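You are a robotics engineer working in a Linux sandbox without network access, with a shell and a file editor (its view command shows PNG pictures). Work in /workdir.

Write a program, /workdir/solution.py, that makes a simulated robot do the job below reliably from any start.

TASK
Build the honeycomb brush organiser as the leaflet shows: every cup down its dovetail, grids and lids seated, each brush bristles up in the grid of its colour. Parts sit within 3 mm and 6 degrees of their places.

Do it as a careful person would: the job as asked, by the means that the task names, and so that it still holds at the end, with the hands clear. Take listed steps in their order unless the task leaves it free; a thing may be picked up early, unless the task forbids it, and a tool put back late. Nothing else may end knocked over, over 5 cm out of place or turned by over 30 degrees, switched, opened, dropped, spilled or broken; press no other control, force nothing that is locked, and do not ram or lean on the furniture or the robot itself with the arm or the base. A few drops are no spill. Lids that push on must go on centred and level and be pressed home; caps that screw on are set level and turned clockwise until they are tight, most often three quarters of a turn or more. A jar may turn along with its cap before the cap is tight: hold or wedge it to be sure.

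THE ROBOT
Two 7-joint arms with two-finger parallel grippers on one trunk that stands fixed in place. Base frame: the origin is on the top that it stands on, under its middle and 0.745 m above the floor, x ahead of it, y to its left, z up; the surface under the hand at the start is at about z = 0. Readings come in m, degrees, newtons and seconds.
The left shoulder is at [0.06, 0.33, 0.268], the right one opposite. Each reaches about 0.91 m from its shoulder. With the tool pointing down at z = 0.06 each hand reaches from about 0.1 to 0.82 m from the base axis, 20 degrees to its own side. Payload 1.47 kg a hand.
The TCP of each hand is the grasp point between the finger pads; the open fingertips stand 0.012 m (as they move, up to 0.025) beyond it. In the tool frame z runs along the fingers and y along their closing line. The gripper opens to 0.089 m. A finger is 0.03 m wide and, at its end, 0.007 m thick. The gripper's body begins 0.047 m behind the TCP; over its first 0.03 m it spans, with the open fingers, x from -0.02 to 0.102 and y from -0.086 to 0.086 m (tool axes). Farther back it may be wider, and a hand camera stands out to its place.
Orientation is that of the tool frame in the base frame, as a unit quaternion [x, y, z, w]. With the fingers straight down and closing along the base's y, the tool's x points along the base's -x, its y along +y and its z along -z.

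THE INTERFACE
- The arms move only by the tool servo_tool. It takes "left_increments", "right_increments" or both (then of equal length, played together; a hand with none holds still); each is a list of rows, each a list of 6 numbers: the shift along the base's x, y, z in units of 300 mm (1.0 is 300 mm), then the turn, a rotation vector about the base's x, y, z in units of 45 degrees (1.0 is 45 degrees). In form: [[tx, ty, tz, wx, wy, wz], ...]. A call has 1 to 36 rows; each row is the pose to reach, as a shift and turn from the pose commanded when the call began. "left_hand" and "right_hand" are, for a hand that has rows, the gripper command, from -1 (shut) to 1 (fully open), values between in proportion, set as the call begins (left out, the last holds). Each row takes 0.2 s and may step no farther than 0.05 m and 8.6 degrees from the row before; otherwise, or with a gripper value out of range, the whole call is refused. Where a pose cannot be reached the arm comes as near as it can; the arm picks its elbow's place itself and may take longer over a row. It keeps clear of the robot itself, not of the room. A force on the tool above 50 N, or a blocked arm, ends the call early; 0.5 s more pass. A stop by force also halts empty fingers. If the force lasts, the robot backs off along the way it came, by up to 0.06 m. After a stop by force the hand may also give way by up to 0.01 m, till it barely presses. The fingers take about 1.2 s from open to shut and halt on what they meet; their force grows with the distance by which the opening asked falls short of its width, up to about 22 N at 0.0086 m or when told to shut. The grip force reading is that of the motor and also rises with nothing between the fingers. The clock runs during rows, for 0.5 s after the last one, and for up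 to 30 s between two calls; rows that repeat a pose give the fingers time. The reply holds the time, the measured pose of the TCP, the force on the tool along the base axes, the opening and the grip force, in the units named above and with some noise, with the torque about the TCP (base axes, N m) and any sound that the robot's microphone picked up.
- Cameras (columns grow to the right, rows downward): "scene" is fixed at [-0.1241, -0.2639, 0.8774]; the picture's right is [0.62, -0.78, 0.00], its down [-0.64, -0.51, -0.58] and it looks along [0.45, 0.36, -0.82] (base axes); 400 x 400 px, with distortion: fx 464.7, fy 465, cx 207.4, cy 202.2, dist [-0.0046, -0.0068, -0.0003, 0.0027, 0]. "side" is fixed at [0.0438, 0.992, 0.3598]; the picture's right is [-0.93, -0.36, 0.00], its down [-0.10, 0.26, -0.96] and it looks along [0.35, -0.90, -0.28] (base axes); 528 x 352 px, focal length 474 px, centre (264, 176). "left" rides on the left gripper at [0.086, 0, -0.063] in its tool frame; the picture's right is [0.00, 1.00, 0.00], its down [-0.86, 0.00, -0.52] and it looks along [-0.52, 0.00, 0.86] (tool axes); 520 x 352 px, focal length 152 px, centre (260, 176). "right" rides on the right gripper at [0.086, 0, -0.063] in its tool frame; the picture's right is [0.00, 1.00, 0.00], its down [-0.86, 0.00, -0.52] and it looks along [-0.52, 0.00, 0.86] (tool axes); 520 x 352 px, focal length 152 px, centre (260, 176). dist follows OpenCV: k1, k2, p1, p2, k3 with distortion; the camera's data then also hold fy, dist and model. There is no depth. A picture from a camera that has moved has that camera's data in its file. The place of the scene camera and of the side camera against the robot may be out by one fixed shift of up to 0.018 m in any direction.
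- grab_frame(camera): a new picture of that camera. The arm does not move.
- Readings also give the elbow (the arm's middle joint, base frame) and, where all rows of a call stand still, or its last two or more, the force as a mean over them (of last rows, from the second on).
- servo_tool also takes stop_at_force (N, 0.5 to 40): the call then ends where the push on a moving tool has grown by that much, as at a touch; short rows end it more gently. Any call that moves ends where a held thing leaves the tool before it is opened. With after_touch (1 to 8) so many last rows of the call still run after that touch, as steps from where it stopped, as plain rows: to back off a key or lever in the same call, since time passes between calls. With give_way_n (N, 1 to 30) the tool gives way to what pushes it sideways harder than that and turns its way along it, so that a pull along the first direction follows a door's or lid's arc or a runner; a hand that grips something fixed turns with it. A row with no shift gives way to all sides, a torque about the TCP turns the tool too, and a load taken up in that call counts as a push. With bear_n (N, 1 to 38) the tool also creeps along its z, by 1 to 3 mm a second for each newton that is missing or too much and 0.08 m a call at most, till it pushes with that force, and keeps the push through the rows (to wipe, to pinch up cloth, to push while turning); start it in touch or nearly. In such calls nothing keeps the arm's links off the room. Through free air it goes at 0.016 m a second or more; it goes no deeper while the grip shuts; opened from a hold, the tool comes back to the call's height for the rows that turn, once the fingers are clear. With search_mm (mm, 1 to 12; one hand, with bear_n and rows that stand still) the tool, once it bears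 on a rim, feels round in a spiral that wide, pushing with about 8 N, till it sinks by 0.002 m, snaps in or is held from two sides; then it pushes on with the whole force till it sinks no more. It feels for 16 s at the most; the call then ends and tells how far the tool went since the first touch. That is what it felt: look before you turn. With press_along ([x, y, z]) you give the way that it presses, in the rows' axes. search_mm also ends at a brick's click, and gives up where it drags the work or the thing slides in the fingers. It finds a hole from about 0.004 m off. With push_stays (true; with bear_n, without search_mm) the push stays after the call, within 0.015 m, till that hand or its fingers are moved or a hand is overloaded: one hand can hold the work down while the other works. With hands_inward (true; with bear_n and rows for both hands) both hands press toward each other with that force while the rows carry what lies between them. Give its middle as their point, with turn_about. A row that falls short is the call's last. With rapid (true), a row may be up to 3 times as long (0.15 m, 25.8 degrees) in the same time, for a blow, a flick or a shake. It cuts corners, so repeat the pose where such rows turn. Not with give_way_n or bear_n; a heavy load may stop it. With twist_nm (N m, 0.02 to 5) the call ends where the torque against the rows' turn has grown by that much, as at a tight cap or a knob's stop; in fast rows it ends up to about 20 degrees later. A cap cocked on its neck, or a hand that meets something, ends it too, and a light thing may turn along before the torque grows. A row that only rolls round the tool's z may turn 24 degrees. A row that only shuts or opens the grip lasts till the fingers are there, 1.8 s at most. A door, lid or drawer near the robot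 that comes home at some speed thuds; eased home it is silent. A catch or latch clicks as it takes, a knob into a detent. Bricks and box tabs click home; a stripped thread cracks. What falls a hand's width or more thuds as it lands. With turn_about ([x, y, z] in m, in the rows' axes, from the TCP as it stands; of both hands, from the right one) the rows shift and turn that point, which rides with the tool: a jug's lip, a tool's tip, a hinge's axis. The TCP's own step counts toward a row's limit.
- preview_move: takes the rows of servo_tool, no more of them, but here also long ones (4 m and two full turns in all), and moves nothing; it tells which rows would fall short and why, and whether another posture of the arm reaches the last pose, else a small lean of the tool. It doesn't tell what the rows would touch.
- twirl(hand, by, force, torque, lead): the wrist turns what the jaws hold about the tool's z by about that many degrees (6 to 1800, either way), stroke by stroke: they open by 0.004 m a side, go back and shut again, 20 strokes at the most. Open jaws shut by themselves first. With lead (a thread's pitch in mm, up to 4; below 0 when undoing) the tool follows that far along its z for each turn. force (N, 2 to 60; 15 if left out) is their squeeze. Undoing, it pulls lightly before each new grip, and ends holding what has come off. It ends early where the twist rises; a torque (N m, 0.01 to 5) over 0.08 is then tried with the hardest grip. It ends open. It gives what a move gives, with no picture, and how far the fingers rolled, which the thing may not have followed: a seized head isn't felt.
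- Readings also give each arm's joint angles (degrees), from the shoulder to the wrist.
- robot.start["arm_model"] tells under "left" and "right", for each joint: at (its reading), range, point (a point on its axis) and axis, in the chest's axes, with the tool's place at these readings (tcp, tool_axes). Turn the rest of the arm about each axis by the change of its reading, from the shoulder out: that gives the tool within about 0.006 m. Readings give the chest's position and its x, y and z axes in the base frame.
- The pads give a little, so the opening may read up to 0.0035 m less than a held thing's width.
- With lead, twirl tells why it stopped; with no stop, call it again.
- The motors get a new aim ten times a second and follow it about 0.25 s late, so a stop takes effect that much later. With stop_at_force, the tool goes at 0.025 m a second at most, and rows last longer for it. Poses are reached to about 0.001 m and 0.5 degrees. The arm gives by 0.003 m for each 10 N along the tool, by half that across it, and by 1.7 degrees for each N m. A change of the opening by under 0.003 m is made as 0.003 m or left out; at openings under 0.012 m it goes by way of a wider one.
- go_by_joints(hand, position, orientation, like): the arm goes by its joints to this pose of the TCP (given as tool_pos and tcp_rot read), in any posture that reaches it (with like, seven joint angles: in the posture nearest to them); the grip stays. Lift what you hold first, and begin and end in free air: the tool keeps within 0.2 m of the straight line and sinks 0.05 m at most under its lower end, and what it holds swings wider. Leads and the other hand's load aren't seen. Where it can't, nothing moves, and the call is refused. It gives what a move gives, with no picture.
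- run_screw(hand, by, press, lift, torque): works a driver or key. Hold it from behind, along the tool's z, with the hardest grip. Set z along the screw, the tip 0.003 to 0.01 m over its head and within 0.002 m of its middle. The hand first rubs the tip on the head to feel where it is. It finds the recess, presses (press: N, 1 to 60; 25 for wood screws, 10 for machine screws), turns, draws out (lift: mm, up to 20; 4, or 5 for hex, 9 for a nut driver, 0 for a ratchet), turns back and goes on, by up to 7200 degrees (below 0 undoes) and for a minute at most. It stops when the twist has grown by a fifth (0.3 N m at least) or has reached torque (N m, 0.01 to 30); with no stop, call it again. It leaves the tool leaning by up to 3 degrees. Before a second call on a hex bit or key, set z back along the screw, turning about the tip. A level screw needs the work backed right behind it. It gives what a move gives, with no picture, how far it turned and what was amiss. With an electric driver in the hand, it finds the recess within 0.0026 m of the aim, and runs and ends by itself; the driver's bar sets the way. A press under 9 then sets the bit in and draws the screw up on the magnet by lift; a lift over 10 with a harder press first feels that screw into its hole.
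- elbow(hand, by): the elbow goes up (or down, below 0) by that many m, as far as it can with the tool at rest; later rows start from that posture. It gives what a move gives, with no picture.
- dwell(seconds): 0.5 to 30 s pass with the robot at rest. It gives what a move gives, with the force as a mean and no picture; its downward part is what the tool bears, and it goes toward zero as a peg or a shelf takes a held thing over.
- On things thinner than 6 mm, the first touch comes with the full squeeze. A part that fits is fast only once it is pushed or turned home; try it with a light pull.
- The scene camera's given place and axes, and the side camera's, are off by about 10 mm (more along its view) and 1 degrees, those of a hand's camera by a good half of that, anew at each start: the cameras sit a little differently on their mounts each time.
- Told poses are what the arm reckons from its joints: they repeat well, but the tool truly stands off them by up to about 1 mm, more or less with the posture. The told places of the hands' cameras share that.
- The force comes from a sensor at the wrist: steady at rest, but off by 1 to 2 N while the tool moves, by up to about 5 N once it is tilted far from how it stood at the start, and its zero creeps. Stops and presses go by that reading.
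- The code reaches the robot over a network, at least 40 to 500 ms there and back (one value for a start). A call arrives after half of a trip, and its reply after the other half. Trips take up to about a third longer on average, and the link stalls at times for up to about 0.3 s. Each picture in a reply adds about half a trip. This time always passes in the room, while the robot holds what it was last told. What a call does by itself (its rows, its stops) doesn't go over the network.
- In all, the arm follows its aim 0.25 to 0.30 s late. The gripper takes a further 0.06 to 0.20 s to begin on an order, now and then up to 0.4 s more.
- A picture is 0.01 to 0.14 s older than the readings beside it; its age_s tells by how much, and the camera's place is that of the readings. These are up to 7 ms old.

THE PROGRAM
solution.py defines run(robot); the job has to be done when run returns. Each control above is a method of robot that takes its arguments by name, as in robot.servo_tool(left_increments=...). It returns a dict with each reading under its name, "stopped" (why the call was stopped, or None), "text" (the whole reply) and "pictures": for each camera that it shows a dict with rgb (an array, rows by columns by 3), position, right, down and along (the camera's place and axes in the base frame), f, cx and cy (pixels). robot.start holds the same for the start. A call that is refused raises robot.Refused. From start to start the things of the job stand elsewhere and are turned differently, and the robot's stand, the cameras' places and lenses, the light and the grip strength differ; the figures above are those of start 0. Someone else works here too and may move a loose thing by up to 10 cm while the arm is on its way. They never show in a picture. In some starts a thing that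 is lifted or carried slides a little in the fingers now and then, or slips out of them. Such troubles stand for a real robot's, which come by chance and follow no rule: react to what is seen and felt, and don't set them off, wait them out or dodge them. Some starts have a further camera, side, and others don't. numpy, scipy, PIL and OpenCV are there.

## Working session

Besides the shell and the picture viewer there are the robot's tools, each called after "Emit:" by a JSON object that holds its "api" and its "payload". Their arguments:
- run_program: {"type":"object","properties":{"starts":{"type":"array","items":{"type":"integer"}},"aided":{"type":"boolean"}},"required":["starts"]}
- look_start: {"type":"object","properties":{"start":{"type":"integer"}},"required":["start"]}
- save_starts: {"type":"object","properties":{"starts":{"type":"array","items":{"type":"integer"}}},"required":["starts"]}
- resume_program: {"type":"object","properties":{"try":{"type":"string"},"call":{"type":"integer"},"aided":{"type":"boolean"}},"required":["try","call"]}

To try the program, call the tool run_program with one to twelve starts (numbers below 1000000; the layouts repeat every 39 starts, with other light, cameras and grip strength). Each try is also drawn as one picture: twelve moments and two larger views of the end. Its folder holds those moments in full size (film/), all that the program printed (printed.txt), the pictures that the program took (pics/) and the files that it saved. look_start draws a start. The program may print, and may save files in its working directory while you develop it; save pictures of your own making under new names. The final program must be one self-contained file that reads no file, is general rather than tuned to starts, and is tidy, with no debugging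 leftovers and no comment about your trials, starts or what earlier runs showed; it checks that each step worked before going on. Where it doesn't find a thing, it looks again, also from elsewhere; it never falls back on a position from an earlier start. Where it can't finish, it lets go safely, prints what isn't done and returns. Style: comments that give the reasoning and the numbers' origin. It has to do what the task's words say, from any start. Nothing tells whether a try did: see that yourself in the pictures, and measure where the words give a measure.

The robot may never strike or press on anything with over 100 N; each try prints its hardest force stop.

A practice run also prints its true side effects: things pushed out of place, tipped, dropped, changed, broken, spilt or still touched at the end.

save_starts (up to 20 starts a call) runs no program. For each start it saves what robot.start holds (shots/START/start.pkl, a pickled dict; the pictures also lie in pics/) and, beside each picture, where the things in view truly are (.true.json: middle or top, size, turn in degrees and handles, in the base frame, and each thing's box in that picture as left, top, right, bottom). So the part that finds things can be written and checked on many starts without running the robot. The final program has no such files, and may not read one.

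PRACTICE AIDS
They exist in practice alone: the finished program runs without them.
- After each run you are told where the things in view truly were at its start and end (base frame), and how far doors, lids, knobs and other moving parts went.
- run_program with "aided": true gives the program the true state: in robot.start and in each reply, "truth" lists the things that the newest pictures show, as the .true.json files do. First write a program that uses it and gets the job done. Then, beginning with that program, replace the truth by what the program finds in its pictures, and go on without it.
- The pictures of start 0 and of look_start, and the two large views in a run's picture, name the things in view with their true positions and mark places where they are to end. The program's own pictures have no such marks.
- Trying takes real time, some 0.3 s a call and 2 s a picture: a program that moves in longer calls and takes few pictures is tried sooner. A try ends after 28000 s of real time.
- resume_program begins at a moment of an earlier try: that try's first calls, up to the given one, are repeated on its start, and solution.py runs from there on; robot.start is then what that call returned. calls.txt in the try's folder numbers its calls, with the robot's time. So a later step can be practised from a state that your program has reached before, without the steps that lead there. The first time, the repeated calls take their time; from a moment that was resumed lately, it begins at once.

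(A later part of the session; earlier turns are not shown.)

Emit:
{"api": "run_program", "payload": {"starts": [76313,35069,642588,17627,516377,628570,100896,777032,477127,362148]}}

```text
start 76313: the program ran to its end; ended at 797 s after 539 calls; force stops 0; side effects: none; picture: runs/033_start76313/film.png
truly, at the start (base frame, m): honeycomb stand middle [0.324, 0.213, 0.036], turned 170.0 degrees; tall hexagon cup middle [0.301, 0.388, 0.054], turned 6.0 degrees; black brush grid middle [0.405, 0.005, 0.022], turned 64.0 degrees; black eye brush middle [0.365, -0.066, 0.088], turned -90.0 degrees; black eye brush middle [0.408, -0.111, 0.088], turned -90.0 degrees; black eye brush middle [0.365, -0.156, 0.088], turned -90.0 degrees; tall hexagon cup middle [0.428, 0.392, 0.054], turned -170.0 degrees; purple brush grid middle [0.317, -0.025, 0.022], turned -90.0 degrees; purple cheek brush middle [0.408, -0.066, 0.088], turned -90.0 degrees; purple cheek brush middle [0.365, -0.111, 0.088], turned -90.0 degrees; purple cheek brush middle [0.408, -0.156, 0.088], turned -90.0 degrees; medium hexagon cup middle [0.292, 0.465, 0.043], turned 6.0 degrees; hexagon lid middle [0.225, 0.051, 0.02], turned -105.0 degrees; medium hexagon cup middle [0.398, 0.477, 0.043], turned -174.0 degrees; hexagon lid middle [0.202, -0.037, 0.018], turned 19.0 degrees; low hexagon cup middle [0.288, 0.569, 0.032], turned 39.0 degrees
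truly, at the end (base frame, m): honeycomb stand middle [0.324, 0.213, 0.036], turned 170.0 degrees; tall hexagon cup middle [0.372, 0.204, 0.058], turned -10.0 degrees; black brush grid middle [0.358, 0.254, 0.109], turned 51.0 degrees; black eye brush middle [0.346, 0.249, 0.096], turned -42.0 degrees; black eye brush middle [0.369, 0.246, 0.096], turned -147.0 degrees; black eye brush middle [0.36, 0.267, 0.096], turned -71.0 degrees; tall hexagon cup middle [0.356, 0.251, 0.058], turned 49.0 degrees; purple brush grid middle [0.376, 0.203, 0.109], turned -68.0 degrees; purple cheek brush middle [0.377, 0.216, 0.096], turned -74.0 degrees; purple cheek brush middle [0.386, 0.194, 0.096], turned 19.0 degrees; purple cheek brush middle [0.364, 0.198, 0.096], turned 30.0 degrees; medium hexagon cup middle [0.341, 0.166, 0.047], turned -69.0 degrees; hexagon lid middle [0.291, 0.173, 0.065], turned -69.0 degrees; medium hexagon cup middle [0.307, 0.26, 0.047], turned 110.0 degrees; hexagon lid middle [0.306, 0.263, 0.087], turned 50.0 degrees; low hexagon cup middle [0.293, 0.175, 0.036], turned -129.0 degrees
Done: all 18 parts are in their places.
calls 539 sim 796.9 real 1222 cpu 75

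start 35069: the program ran to its end; ended at 901 s after 557 calls; force stops 0; side effects: none; picture: runs/033_start35069/film.png
truly, at the start (base frame, m): honeycomb stand middle [0.366, 0.126, 0.036], turned 86.0 degrees; tall hexagon cup middle [0.305, 0.298, 0.054], turned 25.0 degrees; black brush grid middle [0.384, -0.097, 0.022], turned -89.0 degrees; black eye brush middle [0.365, -0.163, 0.088], turned -89.0 degrees; black eye brush middle [0.409, -0.208, 0.088], turned -89.0 degrees; black eye brush middle [0.366, -0.253, 0.088], turned -89.0 degrees; tall hexagon cup middle [0.402, 0.305, 0.054], turned 112.0 degrees; purple brush grid middle [0.317, -0.123, 0.022], turned -89.0 degrees; purple cheek brush middle [0.408, -0.163, 0.088], turned -89.0 degrees; purple cheek brush middle [0.366, -0.208, 0.088], turned -89.0 degrees; purple cheek brush middle [0.409, -0.253, 0.088], turned -89.0 degrees; medium hexagon cup middle [0.271, 0.389, 0.043], turned -1.0 degrees; hexagon lid middle [0.249, -0.094, 0.022], turned -89.0 degrees; medium hexagon cup middle [0.346, 0.387, 0.043], turned -89.0 degrees; hexagon lid middle [0.25, -0.174, 0.022], turned -89.0 degrees; low hexagon cup middle [0.21, 0.5, 0.03], turned 36.0 degrees
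truly, at the end (base frame, m): honeycomb stand middle [0.368, 0.127, 0.036], turned 85.0 degrees; tall hexagon cup middle [0.414, 0.148, 0.058], turned 23.0 degrees; black brush grid middle [0.416, 0.149, 0.109], turned -97.0 degrees; black eye brush middle [0.421, 0.137, 0.096], turned 147.0 degrees; black eye brush middle [0.402, 0.151, 0.096], turned -48.0 degrees; black eye brush middle [0.423, 0.16, 0.096], turned -93.0 degrees; tall hexagon cup middle [0.41, 0.099, 0.058], turned -34.0 degrees; purple brush grid middle [0.413, 0.096, 0.109], turned -94.0 degrees; purple cheek brush middle [0.421, 0.107, 0.096], turned -79.0 degrees; purple cheek brush middle [0.419, 0.085, 0.096], turned 14.0 degrees; purple cheek brush middle [0.399, 0.098, 0.096], turned -3.0 degrees; medium hexagon cup middle [0.364, 0.078, 0.047], turned -95.0 degrees; hexagon lid middle [0.321, 0.105, 0.065], turned -35.0 degrees; medium hexagon cup middle [0.375, 0.177, 0.047], turned 80.0 degrees; hexagon lid middle [0.375, 0.18, 0.087], turned -38.0 degrees; low hexagon cup middle [0.327, 0.156, 0.036], turned 145.0 degrees
Done: all 18 parts are in their places.
calls 556 sim 900.5 real 1389 cpu 91

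start 642588: the program ran to its end; ended at 1041 s after 616 calls; force stops 0; side effects: none; picture: runs/033_start642588/film.png
truly, at the start (base frame, m): honeycomb stand middle [0.274, 0.282, 0.036], turned 24.0 degrees; tall hexagon cup middle [0.325, 0.446, 0.051], turned -12.0 degrees; black brush grid middle [0.385, 0.1, 0.022], turned -90.0 degrees; black eye brush middle [0.365, 0.034, 0.088], turned -90.0 degrees; black eye brush middle [0.408, -0.011, 0.088], turned -90.0 degrees; black eye brush middle [0.365, -0.056, 0.088], turned -90.0 degrees; tall hexagon cup middle [0.378, 0.698, 0.054], turned -52.0 degrees; purple brush grid middle [0.317, 0.075, 0.022], turned -90.0 degrees; purple cheek brush middle [0.408, 0.034, 0.088], turned -90.0 degrees; purple cheek brush middle [0.365, -0.011, 0.088], turned -90.0 degrees; purple cheek brush middle [0.408, -0.056, 0.088], turned -90.0 degrees; medium hexagon cup middle [0.219, 0.567, 0.04], turned 102.0 degrees; hexagon lid middle [0.212, 0.102, 0.02], turned -145.0 degrees; medium hexagon cup middle [0.216, 0.687, 0.039], turned -61.0 degrees; hexagon lid middle [0.25, 0.025, 0.022], turned -90.0 degrees; low hexagon cup middle [0.435, 0.486, 0.032], turned 130.0 degrees
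truly, at the end (base frame, m): honeycomb stand middle [0.274, 0.282, 0.036], turned 24.0 degrees; tall hexagon cup middle [0.314, 0.254, 0.058], turned -35.0 degrees; black brush grid middle [0.322, 0.305, 0.109], turned -94.0 degrees; black eye brush middle [0.308, 0.305, 0.096], turned -85.0 degrees; black eye brush middle [0.329, 0.316, 0.096], turned 39.0 degrees; black eye brush middle [0.328, 0.293, 0.096], turned -43.0 degrees; tall hexagon cup middle [0.319, 0.303, 0.058], turned 25.0 degrees; purple brush grid middle [0.317, 0.252, 0.109], turned -95.0 degrees; purple cheek brush middle [0.322, 0.24, 0.096], turned 21.0 degrees; purple cheek brush middle [0.304, 0.254, 0.096], turned -65.0 degrees; purple cheek brush middle [0.324, 0.263, 0.096], turned 6.0 degrees; medium hexagon cup middle [0.268, 0.233, 0.047], turned -96.0 degrees; hexagon lid middle [0.28, 0.335, 0.087], turned -96.0 degrees; medium hexagon cup middle [0.28, 0.332, 0.047], turned 84.0 degrees; hexagon lid middle [0.227, 0.262, 0.065], turned -36.0 degrees; low hexagon cup middle [0.229, 0.263, 0.036], turned -156.0 degrees
Setback: the left arm cannot swing there: it found no way there; nothing moved.
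Setback: the lid is not between the fingers.
Setback: the left hand was stopped on its way.
The part has slipped out of the fingers.
Done: all 18 parts are in their places.
calls 612 sim 1041.0 real 1541 cpu 97

start 17627: the program ran to its end; ended at 817 s after 542 calls; force stops 0; side effects: none; picture: runs/033_start17627/film.png
truly, at the start (base frame, m): honeycomb stand middle [0.312, 0.143, 0.036], turned 77.0 degrees; tall hexagon cup middle [0.25, 0.327, 0.054], turned 128.0 degrees; black brush grid middle [0.376, -0.049, 0.022], turned -88.0 degrees; black eye brush middle [0.358, -0.115, 0.088], turned -88.0 degrees; black eye brush middle [0.403, -0.159, 0.088], turned -88.0 degrees; black eye brush middle [0.362, -0.205, 0.088], turned -88.0 degrees; tall hexagon cup middle [0.401, 0.315, 0.054], turned -142.0 degrees; purple brush grid middle [0.309, -0.076, 0.022], turned -88.0 degrees; purple cheek brush middle [0.401, -0.114, 0.088], turned -88.0 degrees; purple cheek brush middle [0.36, -0.16, 0.088], turned -88.0 degrees; purple cheek brush middle [0.405, -0.204, 0.088], turned -88.0 degrees; medium hexagon cup middle [0.226, 0.43, 0.04], turned 81.0 degrees; hexagon lid middle [0.241, -0.048, 0.022], turned -88.0 degrees; medium hexagon cup middle [0.4, 0.426, 0.043], turned -178.0 degrees; hexagon lid middle [0.244, -0.128, 0.022], turned -88.0 degrees; low hexagon cup middle [0.223, 0.52, 0.029], turned -12.0 degrees
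truly, at the end (base frame, m): honeycomb stand middle [0.312, 0.143, 0.036], turned 77.0 degrees; tall hexagon cup middle [0.36, 0.157, 0.058], turned 17.0 degrees; black brush grid middle [0.362, 0.158, 0.109], turned -103.0 degrees; black eye brush middle [0.366, 0.145, 0.096], turned -62.0 degrees; black eye brush middle [0.349, 0.161, 0.096], turned 8.0 degrees; black eye brush middle [0.371, 0.167, 0.096], turned -104.0 degrees; tall hexagon cup middle [0.348, 0.109, 0.058], turned -42.0 degrees; purple brush grid middle [0.35, 0.106, 0.109], turned -101.0 degrees; purple cheek brush middle [0.359, 0.116, 0.096], turned -65.0 degrees; purple cheek brush middle [0.338, 0.11, 0.096], turned -39.0 degrees; purple cheek brush middle [0.354, 0.094, 0.096], turned -72.0 degrees; medium hexagon cup middle [0.301, 0.095, 0.047], turned -102.0 degrees; hexagon lid middle [0.261, 0.128, 0.065], turned -43.0 degrees; medium hexagon cup middle [0.324, 0.191, 0.047], turned 76.0 degrees; hexagon lid middle [0.273, 0.18, 0.065], turned -44.0 degrees; low hexagon cup middle [0.264, 0.129, 0.036], turned -165.0 degrees
Done: all 18 parts are in their places.
calls 542 sim 817.2 real 1275 cpu 97

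start 516377: the program ran to its end; ended at 896 s after 584 calls; force stops 0; side effects: none; picture: runs/033_start516377/film.png
truly, at the start (base frame, m): honeycomb stand middle [0.231, 0.08, 0.036], turned 117.0 degrees; tall hexagon cup middle [0.229, 0.318, 0.054], turned -1.0 degrees; black brush grid middle [0.367, -0.106, 0.022], turned -88.0 degrees; black eye brush middle [0.35, -0.172, 0.088], turned -88.0 degrees; black eye brush middle [0.395, -0.216, 0.088], turned -88.0 degrees; black eye brush middle [0.354, -0.262, 0.088], turned -88.0 degrees; tall hexagon cup middle [0.354, 0.262, 0.054], turned 8.0 degrees; purple brush grid middle [0.301, -0.133, 0.022], turned -88.0 degrees; purple cheek brush middle [0.393, -0.17, 0.088], turned -88.0 degrees; purple cheek brush middle [0.352, -0.217, 0.088], turned -88.0 degrees; purple cheek brush middle [0.397, -0.26, 0.088], turned -88.0 degrees; medium hexagon cup middle [0.271, 0.391, 0.043], turned -14.0 degrees; hexagon lid middle [0.232, -0.106, 0.022], turned -88.0 degrees; medium hexagon cup middle [0.34, 0.353, 0.043], turned -9.0 degrees; hexagon lid middle [0.236, -0.186, 0.022], turned -88.0 degrees; low hexagon cup middle [0.284, 0.486, 0.032], turned 151.0 degrees
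truly, at the end (base frame, m): honeycomb stand middle [0.231, 0.08, 0.036], turned 117.0 degrees; tall hexagon cup middle [0.258, 0.122, 0.058], turned 57.0 degrees; black brush grid middle [0.259, 0.124, 0.109], turned -63.0 degrees; black eye brush middle [0.248, 0.117, 0.096], turned -15.0 degrees; black eye brush middle [0.259, 0.137, 0.096], turned 176.0 degrees; black eye brush middle [0.27, 0.117, 0.096], turned -29.0 degrees; tall hexagon cup middle [0.28, 0.078, 0.058], turned -3.0 degrees; purple brush grid middle [0.282, 0.078, 0.109], turned -63.0 degrees; purple cheek brush middle [0.293, 0.071, 0.096], turned 14.0 degrees; purple cheek brush middle [0.27, 0.071, 0.096], turned -91.0 degrees; purple cheek brush middle [0.283, 0.091, 0.096], turned -16.0 degrees; medium hexagon cup middle [0.252, 0.036, 0.047], turned -63.0 degrees; hexagon lid middle [0.207, 0.128, 0.087], turned -63.0 degrees; medium hexagon cup middle [0.209, 0.125, 0.047], turned 116.0 degrees; hexagon lid middle [0.178, 0.084, 0.065], turned -3.0 degrees; low hexagon cup middle [0.181, 0.084, 0.036], turned 175.0 degrees
Setback: the low is not where it was.
Done: all 18 parts are in their places.
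calls 584 sim 895.5 real 1363 cpu 98

start 628570: the program ran to its end; ended at 1055 s after 650 calls; force stops 0; side effects: none; picture: runs/033_start628570/film.png
truly, at the start (base frame, m): honeycomb stand middle [0.285, 0.237, 0.036], turned 7.0 degrees; tall hexagon cup middle [0.272, 0.397, 0.054], turned 0.0 degrees; black brush grid middle [0.346, 0.08, 0.014], turned 32.0 degrees; black eye brush middle [0.365, -0.066, 0.088], turned -90.0 degrees; black eye brush middle [0.408, -0.111, 0.088], turned -90.0 degrees; black eye brush middle [0.365, -0.156, 0.088], turned -90.0 degrees; tall hexagon cup middle [0.378, 0.397, 0.054], turned -180.0 degrees; purple brush grid middle [0.317, -0.025, 0.022], turned -90.0 degrees; purple cheek brush middle [0.408, -0.066, 0.088], turned -90.0 degrees; purple cheek brush middle [0.365, -0.111, 0.088], turned -90.0 degrees; purple cheek brush middle [0.408, -0.156, 0.088], turned -90.0 degrees; medium hexagon cup middle [0.223, 0.476, 0.043], turned 73.0 degrees; hexagon lid middle [0.207, 0.05, 0.019], turned -107.0 degrees; medium hexagon cup middle [0.396, 0.476, 0.043], turned -90.0 degrees; hexagon lid middle [0.227, -0.086, 0.022], turned -65.0 degrees; low hexagon cup middle [0.251, 0.601, 0.031], turned 46.0 degrees
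truly, at the end (base frame, m): honeycomb stand middle [0.285, 0.237, 0.036], turned 7.0 degrees; tall hexagon cup middle [0.315, 0.198, 0.058], turned -52.0 degrees; black brush grid middle [0.337, 0.245, 0.109], turned 7.0 degrees; black eye brush middle [0.338, 0.231, 0.096], turned -39.0 degrees; black eye brush middle [0.324, 0.25, 0.096], turned -82.0 degrees; black eye brush middle [0.347, 0.253, 0.096], turned -118.0 degrees; tall hexagon cup middle [0.334, 0.244, 0.058], turned 7.0 degrees; purple brush grid middle [0.318, 0.196, 0.109], turned -112.0 degrees; purple cheek brush middle [0.306, 0.2, 0.096], turned -55.0 degrees; purple cheek brush middle [0.328, 0.204, 0.096], turned 23.0 degrees; purple cheek brush middle [0.32, 0.182, 0.096], turned -44.0 degrees; medium hexagon cup middle [0.305, 0.284, 0.047], turned 66.0 degrees; hexagon lid middle [0.254, 0.28, 0.065], turned -53.0 degrees; medium hexagon cup middle [0.265, 0.193, 0.047], turned -113.0 degrees; hexagon lid middle [0.233, 0.232, 0.065], turned -54.0 degrees; low hexagon cup middle [0.256, 0.278, 0.036], turned 125.0 degrees
Setback: the left hand has lost its part.
The part has slipped out of the fingers.
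Setback: the left hand was stopped on its way.
The part has slipped out of the fingers.
Setback: the left hand has lost its part.
The part has slipped out of the fingers.
Done: all 18 parts are in their places.
calls 650 sim 1054.7 real 1543 cpu 115

start 100896: the program ran to its end; ended at 792 s after 546 calls; force stops 0; side effects: none; picture: runs/033_start100896/film.png
truly, at the start (base frame, m): honeycomb stand middle [0.373, 0.222, 0.036], turned 9.0 degrees; tall hexagon cup middle [0.317, 0.399, 0.054], turned 98.0 degrees; black brush grid middle [0.381, 0.059, 0.022], turned -90.0 degrees; black eye brush middle [0.361, -0.007, 0.088], turned -90.0 degrees; black eye brush middle [0.404, -0.052, 0.088], turned -90.0 degrees; black eye brush middle [0.361, -0.097, 0.088], turned -90.0 degrees; tall hexagon cup middle [0.391, 0.433, 0.054], turned -173.0 degrees; purple brush grid middle [0.313, 0.034, 0.022], turned -90.0 degrees; purple cheek brush middle [0.404, -0.007, 0.088], turned -90.0 degrees; purple cheek brush middle [0.361, -0.052, 0.088], turned -90.0 degrees; purple cheek brush middle [0.404, -0.097, 0.088], turned -90.0 degrees; medium hexagon cup middle [0.293, 0.485, 0.043], turned -16.0 degrees; hexagon lid middle [0.205, 0.087, 0.02], turned 164.0 degrees; medium hexagon cup middle [0.2, 0.491, 0.039], turned 4.0 degrees; hexagon lid middle [0.218, -0.03, 0.022], turned -91.0 degrees; low hexagon cup middle [0.29, 0.599, 0.032], turned 56.0 degrees
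truly, at the end (base frame, m): honeycomb stand middle [0.373, 0.222, 0.036], turned 9.0 degrees; tall hexagon cup middle [0.423, 0.23, 0.058], turned 10.0 degrees; black brush grid middle [0.426, 0.231, 0.109], turned -108.0 degrees; black eye brush middle [0.414, 0.235, 0.096], turned -48.0 degrees; black eye brush middle [0.435, 0.239, 0.096], turned 41.0 degrees; black eye brush middle [0.428, 0.218, 0.096], turned 9.0 degrees; tall hexagon cup middle [0.405, 0.184, 0.058], turned -51.0 degrees; purple brush grid middle [0.407, 0.181, 0.109], turned -110.0 degrees; purple cheek brush middle [0.417, 0.189, 0.096], turned -101.0 degrees; purple cheek brush middle [0.394, 0.186, 0.096], turned -82.0 degrees; purple cheek brush middle [0.41, 0.169, 0.096], turned -50.0 degrees; medium hexagon cup middle [0.392, 0.269, 0.047], turned 69.0 degrees; hexagon lid middle [0.355, 0.173, 0.087], turned -170.0 degrees; medium hexagon cup middle [0.356, 0.176, 0.047], turned -110.0 degrees; hexagon lid middle [0.393, 0.272, 0.087], turned -51.0 degrees; low hexagon cup middle [0.343, 0.261, 0.036], turned 129.0 degrees
Setback: the part or its place has shifted.
Done: all 18 parts are in their places.
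calls 546 sim 792.1 real 1227 cpu 74

start 777032: the program ran to its end; ended at 748 s after 527 calls; force stops 0; side effects: none; picture: runs/033_start777032/film.png
truly, at the start (base frame, m): honeycomb stand middle [0.28, 0.22, 0.036], turned -107.0 degrees; tall hexagon cup middle [0.344, 0.386, 0.054], turned -83.0 degrees; black brush grid middle [0.344, 0.052, 0.02], turned -4.0 degrees; black eye brush middle [0.365, -0.066, 0.088], turned -90.0 degrees; black eye brush middle [0.408, -0.111, 0.088], turned -90.0 degrees; black eye brush middle [0.365, -0.156, 0.088], turned -90.0 degrees; tall hexagon cup middle [0.438, 0.579, 0.051], turned -145.0 degrees; purple brush grid middle [0.317, -0.025, 0.022], turned -90.0 degrees; purple cheek brush middle [0.408, -0.066, 0.088], turned -90.0 degrees; purple cheek brush middle [0.365, -0.111, 0.088], turned -90.0 degrees; purple cheek brush middle [0.408, -0.156, 0.088], turned -90.0 degrees; medium hexagon cup middle [0.265, 0.477, 0.043], turned 1.0 degrees; hexagon lid middle [0.234, 0.055, 0.019], turned 177.0 degrees; medium hexagon cup middle [0.45, 0.349, 0.039], turned -169.0 degrees; hexagon lid middle [0.25, -0.075, 0.022], turned -90.0 degrees; low hexagon cup middle [0.228, 0.578, 0.032], turned -59.0 degrees
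truly, at the end (base frame, m): honeycomb stand middle [0.28, 0.22, 0.036], turned -107.0 degrees; tall hexagon cup middle [0.315, 0.183, 0.058], turned -47.0 degrees; black brush grid middle [0.331, 0.231, 0.109], turned 15.0 degrees; black eye brush middle [0.334, 0.218, 0.096], turned -35.0 degrees; black eye brush middle [0.319, 0.234, 0.096], turned -91.0 degrees; black eye brush middle [0.34, 0.24, 0.096], turned -107.0 degrees; tall hexagon cup middle [0.329, 0.23, 0.058], turned 13.0 degrees; purple brush grid middle [0.316, 0.182, 0.109], turned -106.0 degrees; purple cheek brush middle [0.326, 0.191, 0.096], turned -175.0 degrees; purple cheek brush middle [0.304, 0.185, 0.096], turned -58.0 degrees; purple cheek brush middle [0.32, 0.169, 0.096], turned 107.0 degrees; medium hexagon cup middle [0.267, 0.172, 0.047], turned -106.0 degrees; hexagon lid middle [0.245, 0.257, 0.065], turned -107.0 degrees; medium hexagon cup middle [0.295, 0.268, 0.047], turned 73.0 degrees; hexagon lid middle [0.23, 0.207, 0.065], turned -46.0 degrees; low hexagon cup middle [0.233, 0.208, 0.036], turned -166.0 degrees
Done: all 18 parts are in their places.
calls 527 sim 748.2 real 1160 cpu 86

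start 477127: the program ran to its end; ended at 1452 s after 1016 calls; force stops 0; side effects: none; picture: runs/033_start477127/film.png
truly, at the start (base frame, m): honeycomb stand middle [0.353, 0.209, 0.036], turned 2.0 degrees; tall hexagon cup middle [0.24, 0.336, 0.051], turned 90.0 degrees; black brush grid middle [0.393, 0.062, 0.018], turned -31.0 degrees; black eye brush middle [0.365, -0.066, 0.088], turned -90.0 degrees; black eye brush middle [0.408, -0.111, 0.088], turned -90.0 degrees; black eye brush middle [0.365, -0.156, 0.088], turned -90.0 degrees; tall hexagon cup middle [0.392, 0.366, 0.054], turned 95.0 degrees; purple brush grid middle [0.317, -0.025, 0.022], turned -90.0 degrees; purple cheek brush middle [0.408, -0.066, 0.088], turned -90.0 degrees; purple cheek brush middle [0.365, -0.111, 0.088], turned -90.0 degrees; purple cheek brush middle [0.408, -0.156, 0.088], turned -90.0 degrees; medium hexagon cup middle [0.223, 0.48, 0.043], turned 125.0 degrees; hexagon lid middle [0.25, 0.005, 0.022], turned -90.0 degrees; medium hexagon cup middle [0.411, 0.47, 0.043], turned -50.0 degrees; hexagon lid middle [0.25, -0.075, 0.022], turned -90.0 degrees; low hexagon cup middle [0.287, 0.587, 0.032], turned -9.0 degrees
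truly, at the end (base frame, m): honeycomb stand middle [0.356, 0.206, 0.036], turned 4.0 degrees; tall hexagon cup middle [0.386, 0.165, 0.058], turned -53.0 degrees; black brush grid middle [0.409, 0.211, 0.109], turned 6.0 degrees; black eye brush middle [0.397, 0.216, 0.096], turned -42.0 degrees; black eye brush middle [0.419, 0.219, 0.096], turned -135.0 degrees; black eye brush middle [0.41, 0.198, 0.096], turned 135.0 degrees; tall hexagon cup middle [0.406, 0.211, 0.058], turned 6.0 degrees; purple brush grid middle [0.388, 0.163, 0.109], turned -112.0 degrees; purple cheek brush middle [0.397, 0.172, 0.096], turned -94.0 degrees; purple cheek brush middle [0.376, 0.169, 0.096], turned -86.0 degrees; purple cheek brush middle [0.389, 0.15, 0.096], turned -47.0 degrees; medium hexagon cup middle [0.337, 0.16, 0.047], turned -110.0 degrees; hexagon lid middle [0.328, 0.25, 0.065], turned -56.0 degrees; medium hexagon cup middle [0.378, 0.251, 0.047], turned 64.0 degrees; hexagon lid middle [0.38, 0.254, 0.087], turned -56.0 degrees; low hexagon cup middle [0.329, 0.247, 0.036], turned 123.0 degrees
Setback: the medium does not find its way in.
Setback: the medium does not find its way in.
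Setback: the low does not find its way in.
Setback: the low does not find its way in.
Setback: the low does not find its way in.
Setback: the low does not find its way in.
Setback: the low does not find its way in.
Setback: the low does not find its way in.
Setback: the low does not find its way in.
Setback: the low does not find its way in.
Setback: the left hand has lost its part.
The part has slipped out of the fingers.
Setback: the part or its place has shifted.
Setback: something is in the way of the lid.
Setback: the part or its place has shifted.
Setback: no grasp fits a black brush.
Setback: the part or its place has shifted.
Setback: the part or its place has shifted.
Done: all 18 parts are in their places.
calls 1016 sim 1451.5 real 2442 cpu 245

start 362148: the program ran to its end; ended at 838 s after 541 calls; force stops 0; side effects: none; picture: runs/033_start362148/film.png
truly, at the start (base frame, m): honeycomb stand middle [0.278, 0.193, 0.036], turned 42.0 degrees; tall hexagon cup middle [0.262, 0.396, 0.054], turned -2.0 degrees; black brush grid middle [0.385, 0.0, 0.022], turned -90.0 degrees; black eye brush middle [0.365, -0.066, 0.088], turned -90.0 degrees; black eye brush middle [0.408, -0.111, 0.088], turned -90.0 degrees; black eye brush middle [0.365, -0.156, 0.088], turned -90.0 degrees; tall hexagon cup middle [0.368, 0.392, 0.054], turned 178.0 degrees; purple brush grid middle [0.317, -0.025, 0.022], turned -90.0 degrees; purple cheek brush middle [0.408, -0.066, 0.088], turned -90.0 degrees; purple cheek brush middle [0.365, -0.111, 0.088], turned -90.0 degrees; purple cheek brush middle [0.408, -0.156, 0.088], turned -90.0 degrees; medium hexagon cup middle [0.265, 0.473, 0.043], turned -2.0 degrees; hexagon lid middle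 [0.25, 0.005, 0.022], turned -90.0 degrees; medium hexagon cup middle [0.371, 0.47, 0.043], turned 178.0 degrees; hexagon lid middle [0.25, -0.075, 0.022], turned -90.0 degrees; low hexagon cup middle [0.236, 0.563, 0.032], turned 92.0 degrees
truly, at the end (base frame, m): honeycomb stand middle [0.278, 0.193, 0.036], turned 42.0 degrees; tall hexagon cup middle [0.325, 0.177, 0.058], turned -18.0 degrees; black brush grid middle [0.316, 0.228, 0.109], turned -78.0 degrees; black eye brush middle [0.304, 0.225, 0.096], turned -47.0 degrees; black eye brush middle [0.326, 0.218, 0.096], turned -161.0 degrees; black eye brush middle [0.32, 0.24, 0.096], turned -90.0 degrees; tall hexagon cup middle [0.315, 0.226, 0.058], turned 42.0 degrees; purple brush grid middle [0.328, 0.176, 0.109], turned -78.0 degrees; purple cheek brush middle [0.332, 0.189, 0.096], turned -135.0 degrees; purple cheek brush middle [0.315, 0.173, 0.096], turned -48.0 degrees; purple cheek brush middle [0.336, 0.166, 0.096], turned 130.0 degrees; medium hexagon cup middle [0.288, 0.144, 0.047], turned -78.0 degrees; hexagon lid middle [0.228, 0.21, 0.065], turned -78.0 degrees; medium hexagon cup middle [0.268, 0.242, 0.047], turned 101.0 degrees; hexagon lid middle [0.268, 0.245, 0.087], turned -20.0 degrees; low hexagon cup middle [0.231, 0.209, 0.036], turned 161.0 degrees
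Done: all 18 parts are in their places.
calls 541 sim 837.5 real 1289 cpu 79
```

```bash
cd /workdir; grep -c "LET DOWN" runs/033_*/log.txt | tr '\n' ' '; echo; grep -vE " travel | sight | rail \[|  free " runs/033_start477127/log.txt | cut -c1-150 | awk '/entry/{n++; if(n>2) next} /lower/{if(n>2) next} !/entry|lower/{n=0} {print}' | sed -n 1,150p
```

```text
runs/033_start100896/log.txt:0 runs/033_start17627/log.txt:0 runs/033_start35069/log.txt:0 runs/033_start362148/log.txt:0 runs/033_start477127/log.txt:0 runs/033_start516377/log.txt:0 runs/033_start628570/log.txt:0 runs/033_start642588/log.txt:0 runs/033_start76313/log.txt:0 runs/033_start777032/log.txt:0 
39 calibrated left 6 0.76 (0.353 0.209 0.000 y3 t0) d(4.3 10.0 -12.1|-0.3 0.2 -0.0)
66 calibrated right 5 0.70 (0.353 0.209 0.000 y-117 t0) d(-2.4 -4.9 -5.1|0.3 0.5 -0.5)
101 world stand(0.353 0.209 0.000 y-117 t0); leaflet(0.487 0.127 0.001 y6 t30); black brush(0.365 -0.158 0.008 y7 t1); black brush(0.365 -0.068 0.009 
125 PICK tall (0.391 0.370 0.007 y-86 t0) left grasp (-0.003 -0.002 0.092 y30 t0) cost 0.0 0.0 0.0  to (0.406 0.211 0.012 y-177 t0)
135 down d(-0.4 -0.7 -0.1|-0.2 0.3 -0.2) [ 0.5  0.  -0.2]
137 grip 0.0511 [ 0.4 -0.1 -0.2]
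141 held tall d(-4.7 0.3 -0.4|0.2 -0.9 -0.2) 
141 hub 0.73 92 d(0.0 -0.3 0.0|0.0 0.0 0.1)
144 held tall d(-4.5 0.2 -0.4|0.3 -0.8 -0.0) 
144 hub 0.73 97 d(-0.1 0.1 0.0|0.0 0.0 -0.3)
146 entry [0. 0. 0.] d(-0.1 0.3 -0.2|-0.2 0.0 -0.2) [ 0.5 -0.3 -0.2]
149 lower 5 d(0.5 0.8 24.6|0.3 -0.5 -0.2) [ 2.3  1.6 -0.8]
151 lower 12 d(1.0 0.9 1.5|0.3 -0.2 -0.3) [-0.5  4.1  9.3]
156 hub 0.71 97 d(0.1 0.1 0.0|0.0 0.0 0.1)
156 seated? tall 0.56 77 d(0.9 -0.1 0.3|-1.2 1.4 -0.1) home 0.68 d(-0.4 -0.6 -0.0|-0.0 0.0 -0.4)
156 rail after [0, -1, 0, 0, 0, 0] mouth 12
156 PICK tall (0.239 0.352 0.007 y-90 t16) left grasp (-0.008 0.005 0.089 y-30 t15) cost 0.2 0.6 0.4  to (0.382 0.164 0.012 y122 t0)
164 down d(-0.3 -0.3 -0.4|-0.0 0.1 -0.1) [ 0.5 -0.7 -0.4]
166 grip 0.0511 [ 0.4 -0.7 -0.1]
175 slid
175 held tall d(-3.1 0.6 -1.8|-0.0 -0.4 -0.0) 
175 hub 0.67 80 d(-0.2 0.1 0.0|0.0 -0.0 -0.2)
176 held tall d(0.1 0.1 -0.1|-0.0 0.0 -0.1) 
176 hub 0.69 88 d(0.2 0.0 -0.0|0.0 -0.0 -0.0)
180 entry [0. 0. 0.] d(0.1 -0.0 -0.1|-0.1 -0.2 0.2) [ 0.  -0.6 -0.8]
182 lower 5 d(0.4 -1.8 37.1|-0.3 -0.5 0.1) [ 1.8 -2.5  0. ]
185 lower 12 d(0.8 -2.1 1.5|-0.0 -0.3 0.2) [ 0.1 -0.4  0.9]
189 hub 0.70 94 d(-0.2 0.1 -0.0|0.0 -0.0 0.2)
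189 seated? tall 0.58 73 d(0.3 -0.4 0.4|2.4 -0.3 -0.3) home 0.64 d(-0.2 0.6 -0.0|-0.0 -0.0 -0.2)
189 rail after [2, 0, 0, 0, 0, 1] mouth 12
189 PICK medium (0.412 0.468 0.008 y128 t1) left grasp (-0.003 -0.002 0.070 y30 t0) cost 0.0 0.0 0.3  to (0.378 0.256 0.012 y-118 t0)
199 down d(0.2 -0.3 0.1|-0.1 -0.2 -0.3) [-0.1 -0.5 -0.1]
201 grip 0.0511 [ 0.  -0.3  0.7]
209 slid
209 held medium d(-1.9 0.7 -3.0|0.1 -0.0 -0.3) 
209 hub 0.78 89 d(0.2 -0.2 0.0|0.0 0.0 0.4)
211 held medium d(0.3 -0.1 -0.2|0.1 0.1 -0.2) 
211 hub 0.79 90 d(0.1 -0.1 0.0|0.0 0.0 -0.1)
215 entry [0. 0. 0.] d(0.3 0.3 0.4|-0.2 -0.2 -0.3) [ 0.   0.1 -0.5]
217 lower 5 d(-0.5 0.6 52.7|0.1 0.0 -0.5) [-1.1  2.2 -1. ]
218 lower 12 d(0.5 0.6 52.7|-0.3 0.3 -0.9) [-1.   0.3  0.5]
221 lower 25 d(0.0 1.1 2.1|-0.4 0.3 -0.9) [-6.4  1.8 13.2]
227 hub 0.75 88 d(-0.0 -0.1 0.0|0.0 0.0 -0.2)
227 seated? medium 0.61 53 d(0.3 -0.5 -0.9|0.2 -0.4 -1.5) home 0.61 d(-0.0 -1.2 0.0|-0.0 0.0 -0.8)
227 rail after [0, -1, 0, 0, 0, -1] mouth 12
227 PICK medium (0.222 0.482 0.008 y-54 t0) left grasp (-0.008 0.005 0.067 y-30 t15) cost 0.2 0.1 0.3  to (0.329 0.162 0.012 y63 t0)
235 down d(0.4 0.1 -0.3|0.0 0.0 -0.0) [-0.2 -0.5 -0.6]
237 grip 0.0511 [-0.2 -0.5 -0.3]
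244 slid
244 held medium d(-2.8 0.7 -0.4|-0.1 0.7 0.2) 
244 hub 0.79 86 d(-0.0 0.3 0.0|0.0 -0.0 -0.2)
246 held medium d(0.1 0.1 -0.3|-0.1 -0.3 0.0) 
246 hub 0.79 88 d(-0.1 0.0 0.0|0.0 -0.0 -0.0)
251 entry [ 0. -0.  0.] d(-0.0 -0.4 -0.3|0.1 -0.1 -0.1) [ 0.1 -0.5 -1.1]
252 lower 5 d(-0.1 0.3 61.0|0.1 -0.0 -0.1) [ 0.   0.3 -0.1]
254 lower 10 d(-0.0 0.3 60.7|0.1 0.1 0.1) [-0.8 -0.4 -1.1]
257 entry [0.8 1.6 0. ] d(0.3 1.4 -0.2|0.4 0.2 0.1) [-4.  -1.1 -1.6]
258 lower 5 d(0.7 1.1 60.1|0.5 0.3 0.3) [-3.  -0.2  0.5]
259 lower 10 d(-0.1 1.5 59.4|0.4 -0.0 -0.2) [-3.3 -0.5  0.3]
Setback: the medium does not find its way in.
275 held medium d(2.3 -0.8 -0.9|0.6 2.8 -0.3) 
275 hub 0.82 79 d(1.5 -0.9 0.0|0.0 -0.0 0.4)
277 held medium d(2.4 -0.8 -1.1|0.7 2.7 -0.3) 
277 hub 0.81 89 d(0.1 -0.1 0.0|-0.0 -0.0 0.4)
281 entry [ 0. -0.  0.] d(0.2 0.1 -0.1|0.0 0.1 0.2) [-0.1 -0.5 -0.6]
282 lower 5 d(0.9 -0.5 61.0|0.0 0.2 0.2) [ 0.3 -0.4 -0.1]
283 lower 10 d(0.5 -0.6 60.5|0.0 0.2 0.2) [ 0.  -0.5 -0.8]
286 entry [0.8 1.6 0. ] d(0.6 1.8 -0.0|0.0 0.3 -0.3) [-1.6 -0.6 -0.9]
287 lower 5 d(0.5 2.1 60.3|0.1 0.2 -0.3) [-1.   0.2 -0.2]
288 lower 10 d(0.3 1.6 60.1|0.3 0.1 -0.1) [-0.7  0.   0. ]
Setback: the medium does not find its way in.
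305 slid
305 held medium d(4.0 -0.7 -2.0|0.6 4.3 -0.4) 
305 hub 0.81 87 d(0.4 0.0 0.0|-0.0 0.0 0.3)
307 held medium d(0.5 -0.2 -0.4|0.6 -0.1 0.1) 
307 hub 0.83 89 d(0.0 -0.1 0.0|0.0 -0.0 0.3)
311 entry [ 0. -0.  0.] d(0.2 -0.2 -0.5|0.3 0.0 0.1) [ 0.2 -0.3 -0.4]
313 lower 5 d(-0.6 -1.4 52.5|-0.3 0.3 -0.1) [-1.1 -1.9 -0.3]
316 lower 12 d(-0.9 -1.7 2.3|0.1 -0.2 -0.2) [-0.3 -0.4  0.6]
320 hub 0.79 89 d(0.0 -0.1 0.0|0.0 0.0 -0.2)
320 seated? medium 0.60 61 d(-0.3 -0.3 -1.9|-0.3 0.4 -0.2) home 0.62 d(0.5 0.7 -0.0|-0.0 -0.0 0.3)
320 rail after [1, 0, 0, 0, 1, -1] mouth 12
320 PICK low (0.361 0.597 0.007 y6 t16) left grasp (-0.003 0.002 0.059 y-30 t0) cost 0.3 0.0 0.5  to (0.302 0.205 0.012 y3 t0)
331 down d(0.1 0.9 0.6|0.2 0.0 -0.2) [-0.1 -0.4  0.3]
333 grip 0.0514 [-0.2 -0.4  0.5]
338 slid
338 held low d(-3.8 0.6 -0.3|0.3 -0.3 0.3) 
338 hub 0.81 85 d(0.1 -0.0 0.0|0.0 0.0 -0.1)
340 held low d(0.2 -0.0 -0.1|0.2 0.1 -0.0) 
340 hub 0.77 83 d(0.1 0.2 0.0|0.0 -0.0 -0.1)
344 entry [ 0. -0.  0.] d(0.7 0.6 0.2|-0.1 -0.1 0.0) [ 0.3 -0.3  0. ]
345 lower 5 d(0.6 0.1 61.0|-0.1 -0.1 -0.1) [-0.5 -0.1  1. ]
346 lower 10 d(0.8 0.0 60.9|-0.1 -0.1 0.0) [-0.3  0.   0.7]
349 entry [1.8 0.1 0. ] d(2.0 -0.3 -0.2|0.3 0.3 0.0) [-0.1  0.2  0.1]
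351 lower 5 d(2.0 0.0 61.0|0.3 0.3 0.0) [0.3 0.2 0.9]
352 lower 10 d(1.9 -0.1 60.8|0.3 0.3 0.0) [-0.1  0.1  0.6]
Setback: the low does not find its way in.
367 held low d(0.5 -0.5 -0.6|0.5 1.4 -0.5) 
367 hub 0.66 84 d(-0.1 -0.1 0.0|0.0 -0.0 0.3)
369 held low d(0.5 -0.4 -0.5|0.4 1.4 -0.5) 
369 hub 0.73 82 d(-0.2 -0.1 0.0|0.0 -0.0 0.1)
373 entry [ 0. -0.  0.] d(-0.2 -0.5 -0.2|0.3 -0.3 0.3) [ 0.3  0.1 -0.3]
374 lower 5 d(0.4 -0.4 60.3|0.3 -0.3 0.3) [-0.6  0.   0.1]
375 lower 10 d(0.2 -0.3 59.9|0.4 -0.3 0.3) [ 0.1  0.2 -0.6]
379 entry [1.8 0.1 0. ] d(1.2 0.3 0.5|0.1 0.2 -0.2) [-2.8  1.8  3.2]
380 lower 5 d(1.5 0.1 66.6|0.2 0.4 -0.1) [-2.1  2.   1.9]
381 lower 10 d(1.4 0.4 66.4|0.0 0.1 0.0) [-0.9  1.8  1.2]
Setback: the low does not find its way in.
396 held low d(0.6 -0.5 -0.8|0.6 2.4 -0.7) 
396 hub 0.76 83 d(0.5 -0.4 0.0|0.0 0.0 -0.0)
398 held low d(0.5 -0.5 -0.8|0.5 2.3 -0.7) 
398 hub 0.74 82 d(-0.2 0.1 0.0|-0.0 -0.0 0.4)
402 entry [ 0. -0.  0.] d(0.0 -0.4 0.3|0.0 0.1 0.2) [-0.4  0.3  0.6]
404 lower 5 d(0.5 0.1 65.9|-0.0 0.0 0.2) [ 0.  -0.5 -0.4]
405 lower 10 d(0.6 0.1 60.0|-0.0 0.0 0.2) [-0.1 -0.5  0.5]
408 entry [1.8 0.1 0. ] d(1.7 0.7 0.2|0.1 -0.5 0.3) [-1.8  1.4 -1. ]
409 lower 5 d(2.0 0.5 66.2|0.4 -0.2 0.3) [-2.3  2.1  1.6]
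410 lower 10 d(2.2 0.8 66.0|0.5 -0.1 0.0) [-2.9  2.4  2.6]
Setback: the low does not find its way in.
427 slid
427 held low d(1.8 -0.8 -1.7|0.8 3.8 -0.5) 
427 hub 0.74 81 d(0.0 -1.6 0.0|0.0 0.0 0.5)
429 held low d(0.2 -0.2 -0.3|0.3 0.0 -0.2) 
429 hub 0.76 83 d(-0.1 0.4 0.0|-0.0 -0.0 0.2)
433 entry [ 0. -0.  0.] d(0.7 0.4 0.4|-0.1 0.5 0.3) [ 0.5 -0.8 -0.4]
434 lower 5 d(0.4 0.3 47.7|-0.1 0.4 0.1) [ 0.1 -1.1  0.3]
435 lower 10 d(1.5 0.5 47.5|-0.1 0.2 0.1) [ 0.2 -1.3  0.1]
438 entry [1.8 0.1 0. ] d(1.7 -0.4 0.1|-0.1 0.1 -0.4) [ 0.5 -1.2 -0.6]
440 lower 5 d(2.6 0.2 47.2|-0.1 0.1 -0.4) [ 0.2 -0.5  0.4]
441 lower 10 d(2.7 0.1 47.2|-0.1 0.1 -0.4) [ 0.1 -0.7  0.1]
Setback: the low does not find its way in.
456 put down low (0.198 0.122 -0.000 y-45 t0)
463 held low d(0.4 -0.0 -0.4|0.2 0.7 -0.3) 
472 PICK low (0.290 0.587 0.007 y171 t1) left grasp (-0.003 0.002 0.059 y-30 t0) cost 0.3 0.0 0.5  to (0.303 0.202 0.012 y5 t0)
481 down d(-0.3 0.6 0.1|0.1 -0.1 0.1) [ 0.  -0.8 -0.1]
483 grip 0.0511 [ 0.  -0.7  0. ]
488 slid
488 held low d(-3.5 0.5 -1.9|0.3 -0.2 -0.1) 
488 hub 0.80 85 d(0.2 -0.3 0.0|0.0 0.0 -0.4)
490 held low d(0.2 -0.1 -0.1|0.2 0.2 -0.1) 
490 hub 0.77 82 d(0.1 0.2 0.0|0.0 -0.0 0.3)
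494 entry [ 0. -0.  0.] d(-0.2 0.3 0.7|-0.3 0.1 0.3) [ 0.3 -0.8 -0.7]
495 lower 5 d(-0.9 0.8 60.1|-0.2 0.4 0.3) [-1.5 -0.6 -0.3]
496 lower 10 d(-0.5 0.1 60.5|-0.4 0.1 0.2) [ 0.1 -1.1  0.7]
500 entry [1.8 0.1 0. ] d(2.4 0.4 0.1|0.2 -0.1 -0.2) [ 0.3 -0.6 -0.7]
501 lower 5 d(2.5 0.2 61.0|0.2 -0.1 -0.2) [ 0.3 -0.7  0.6]
502 lower 10 d(2.3 0.2 60.7|0.1 -0.2 -0.2) [-0.1 -0.5  0.6]
Setback: the low does not find its way in.
517 held low d(0.5 -0.2 -0.5|0.3 1.0 -0.2) 
517 hub 0.75 83 d(-0.1 -0.4 0.0|0.0 0.0 -0.2)
```

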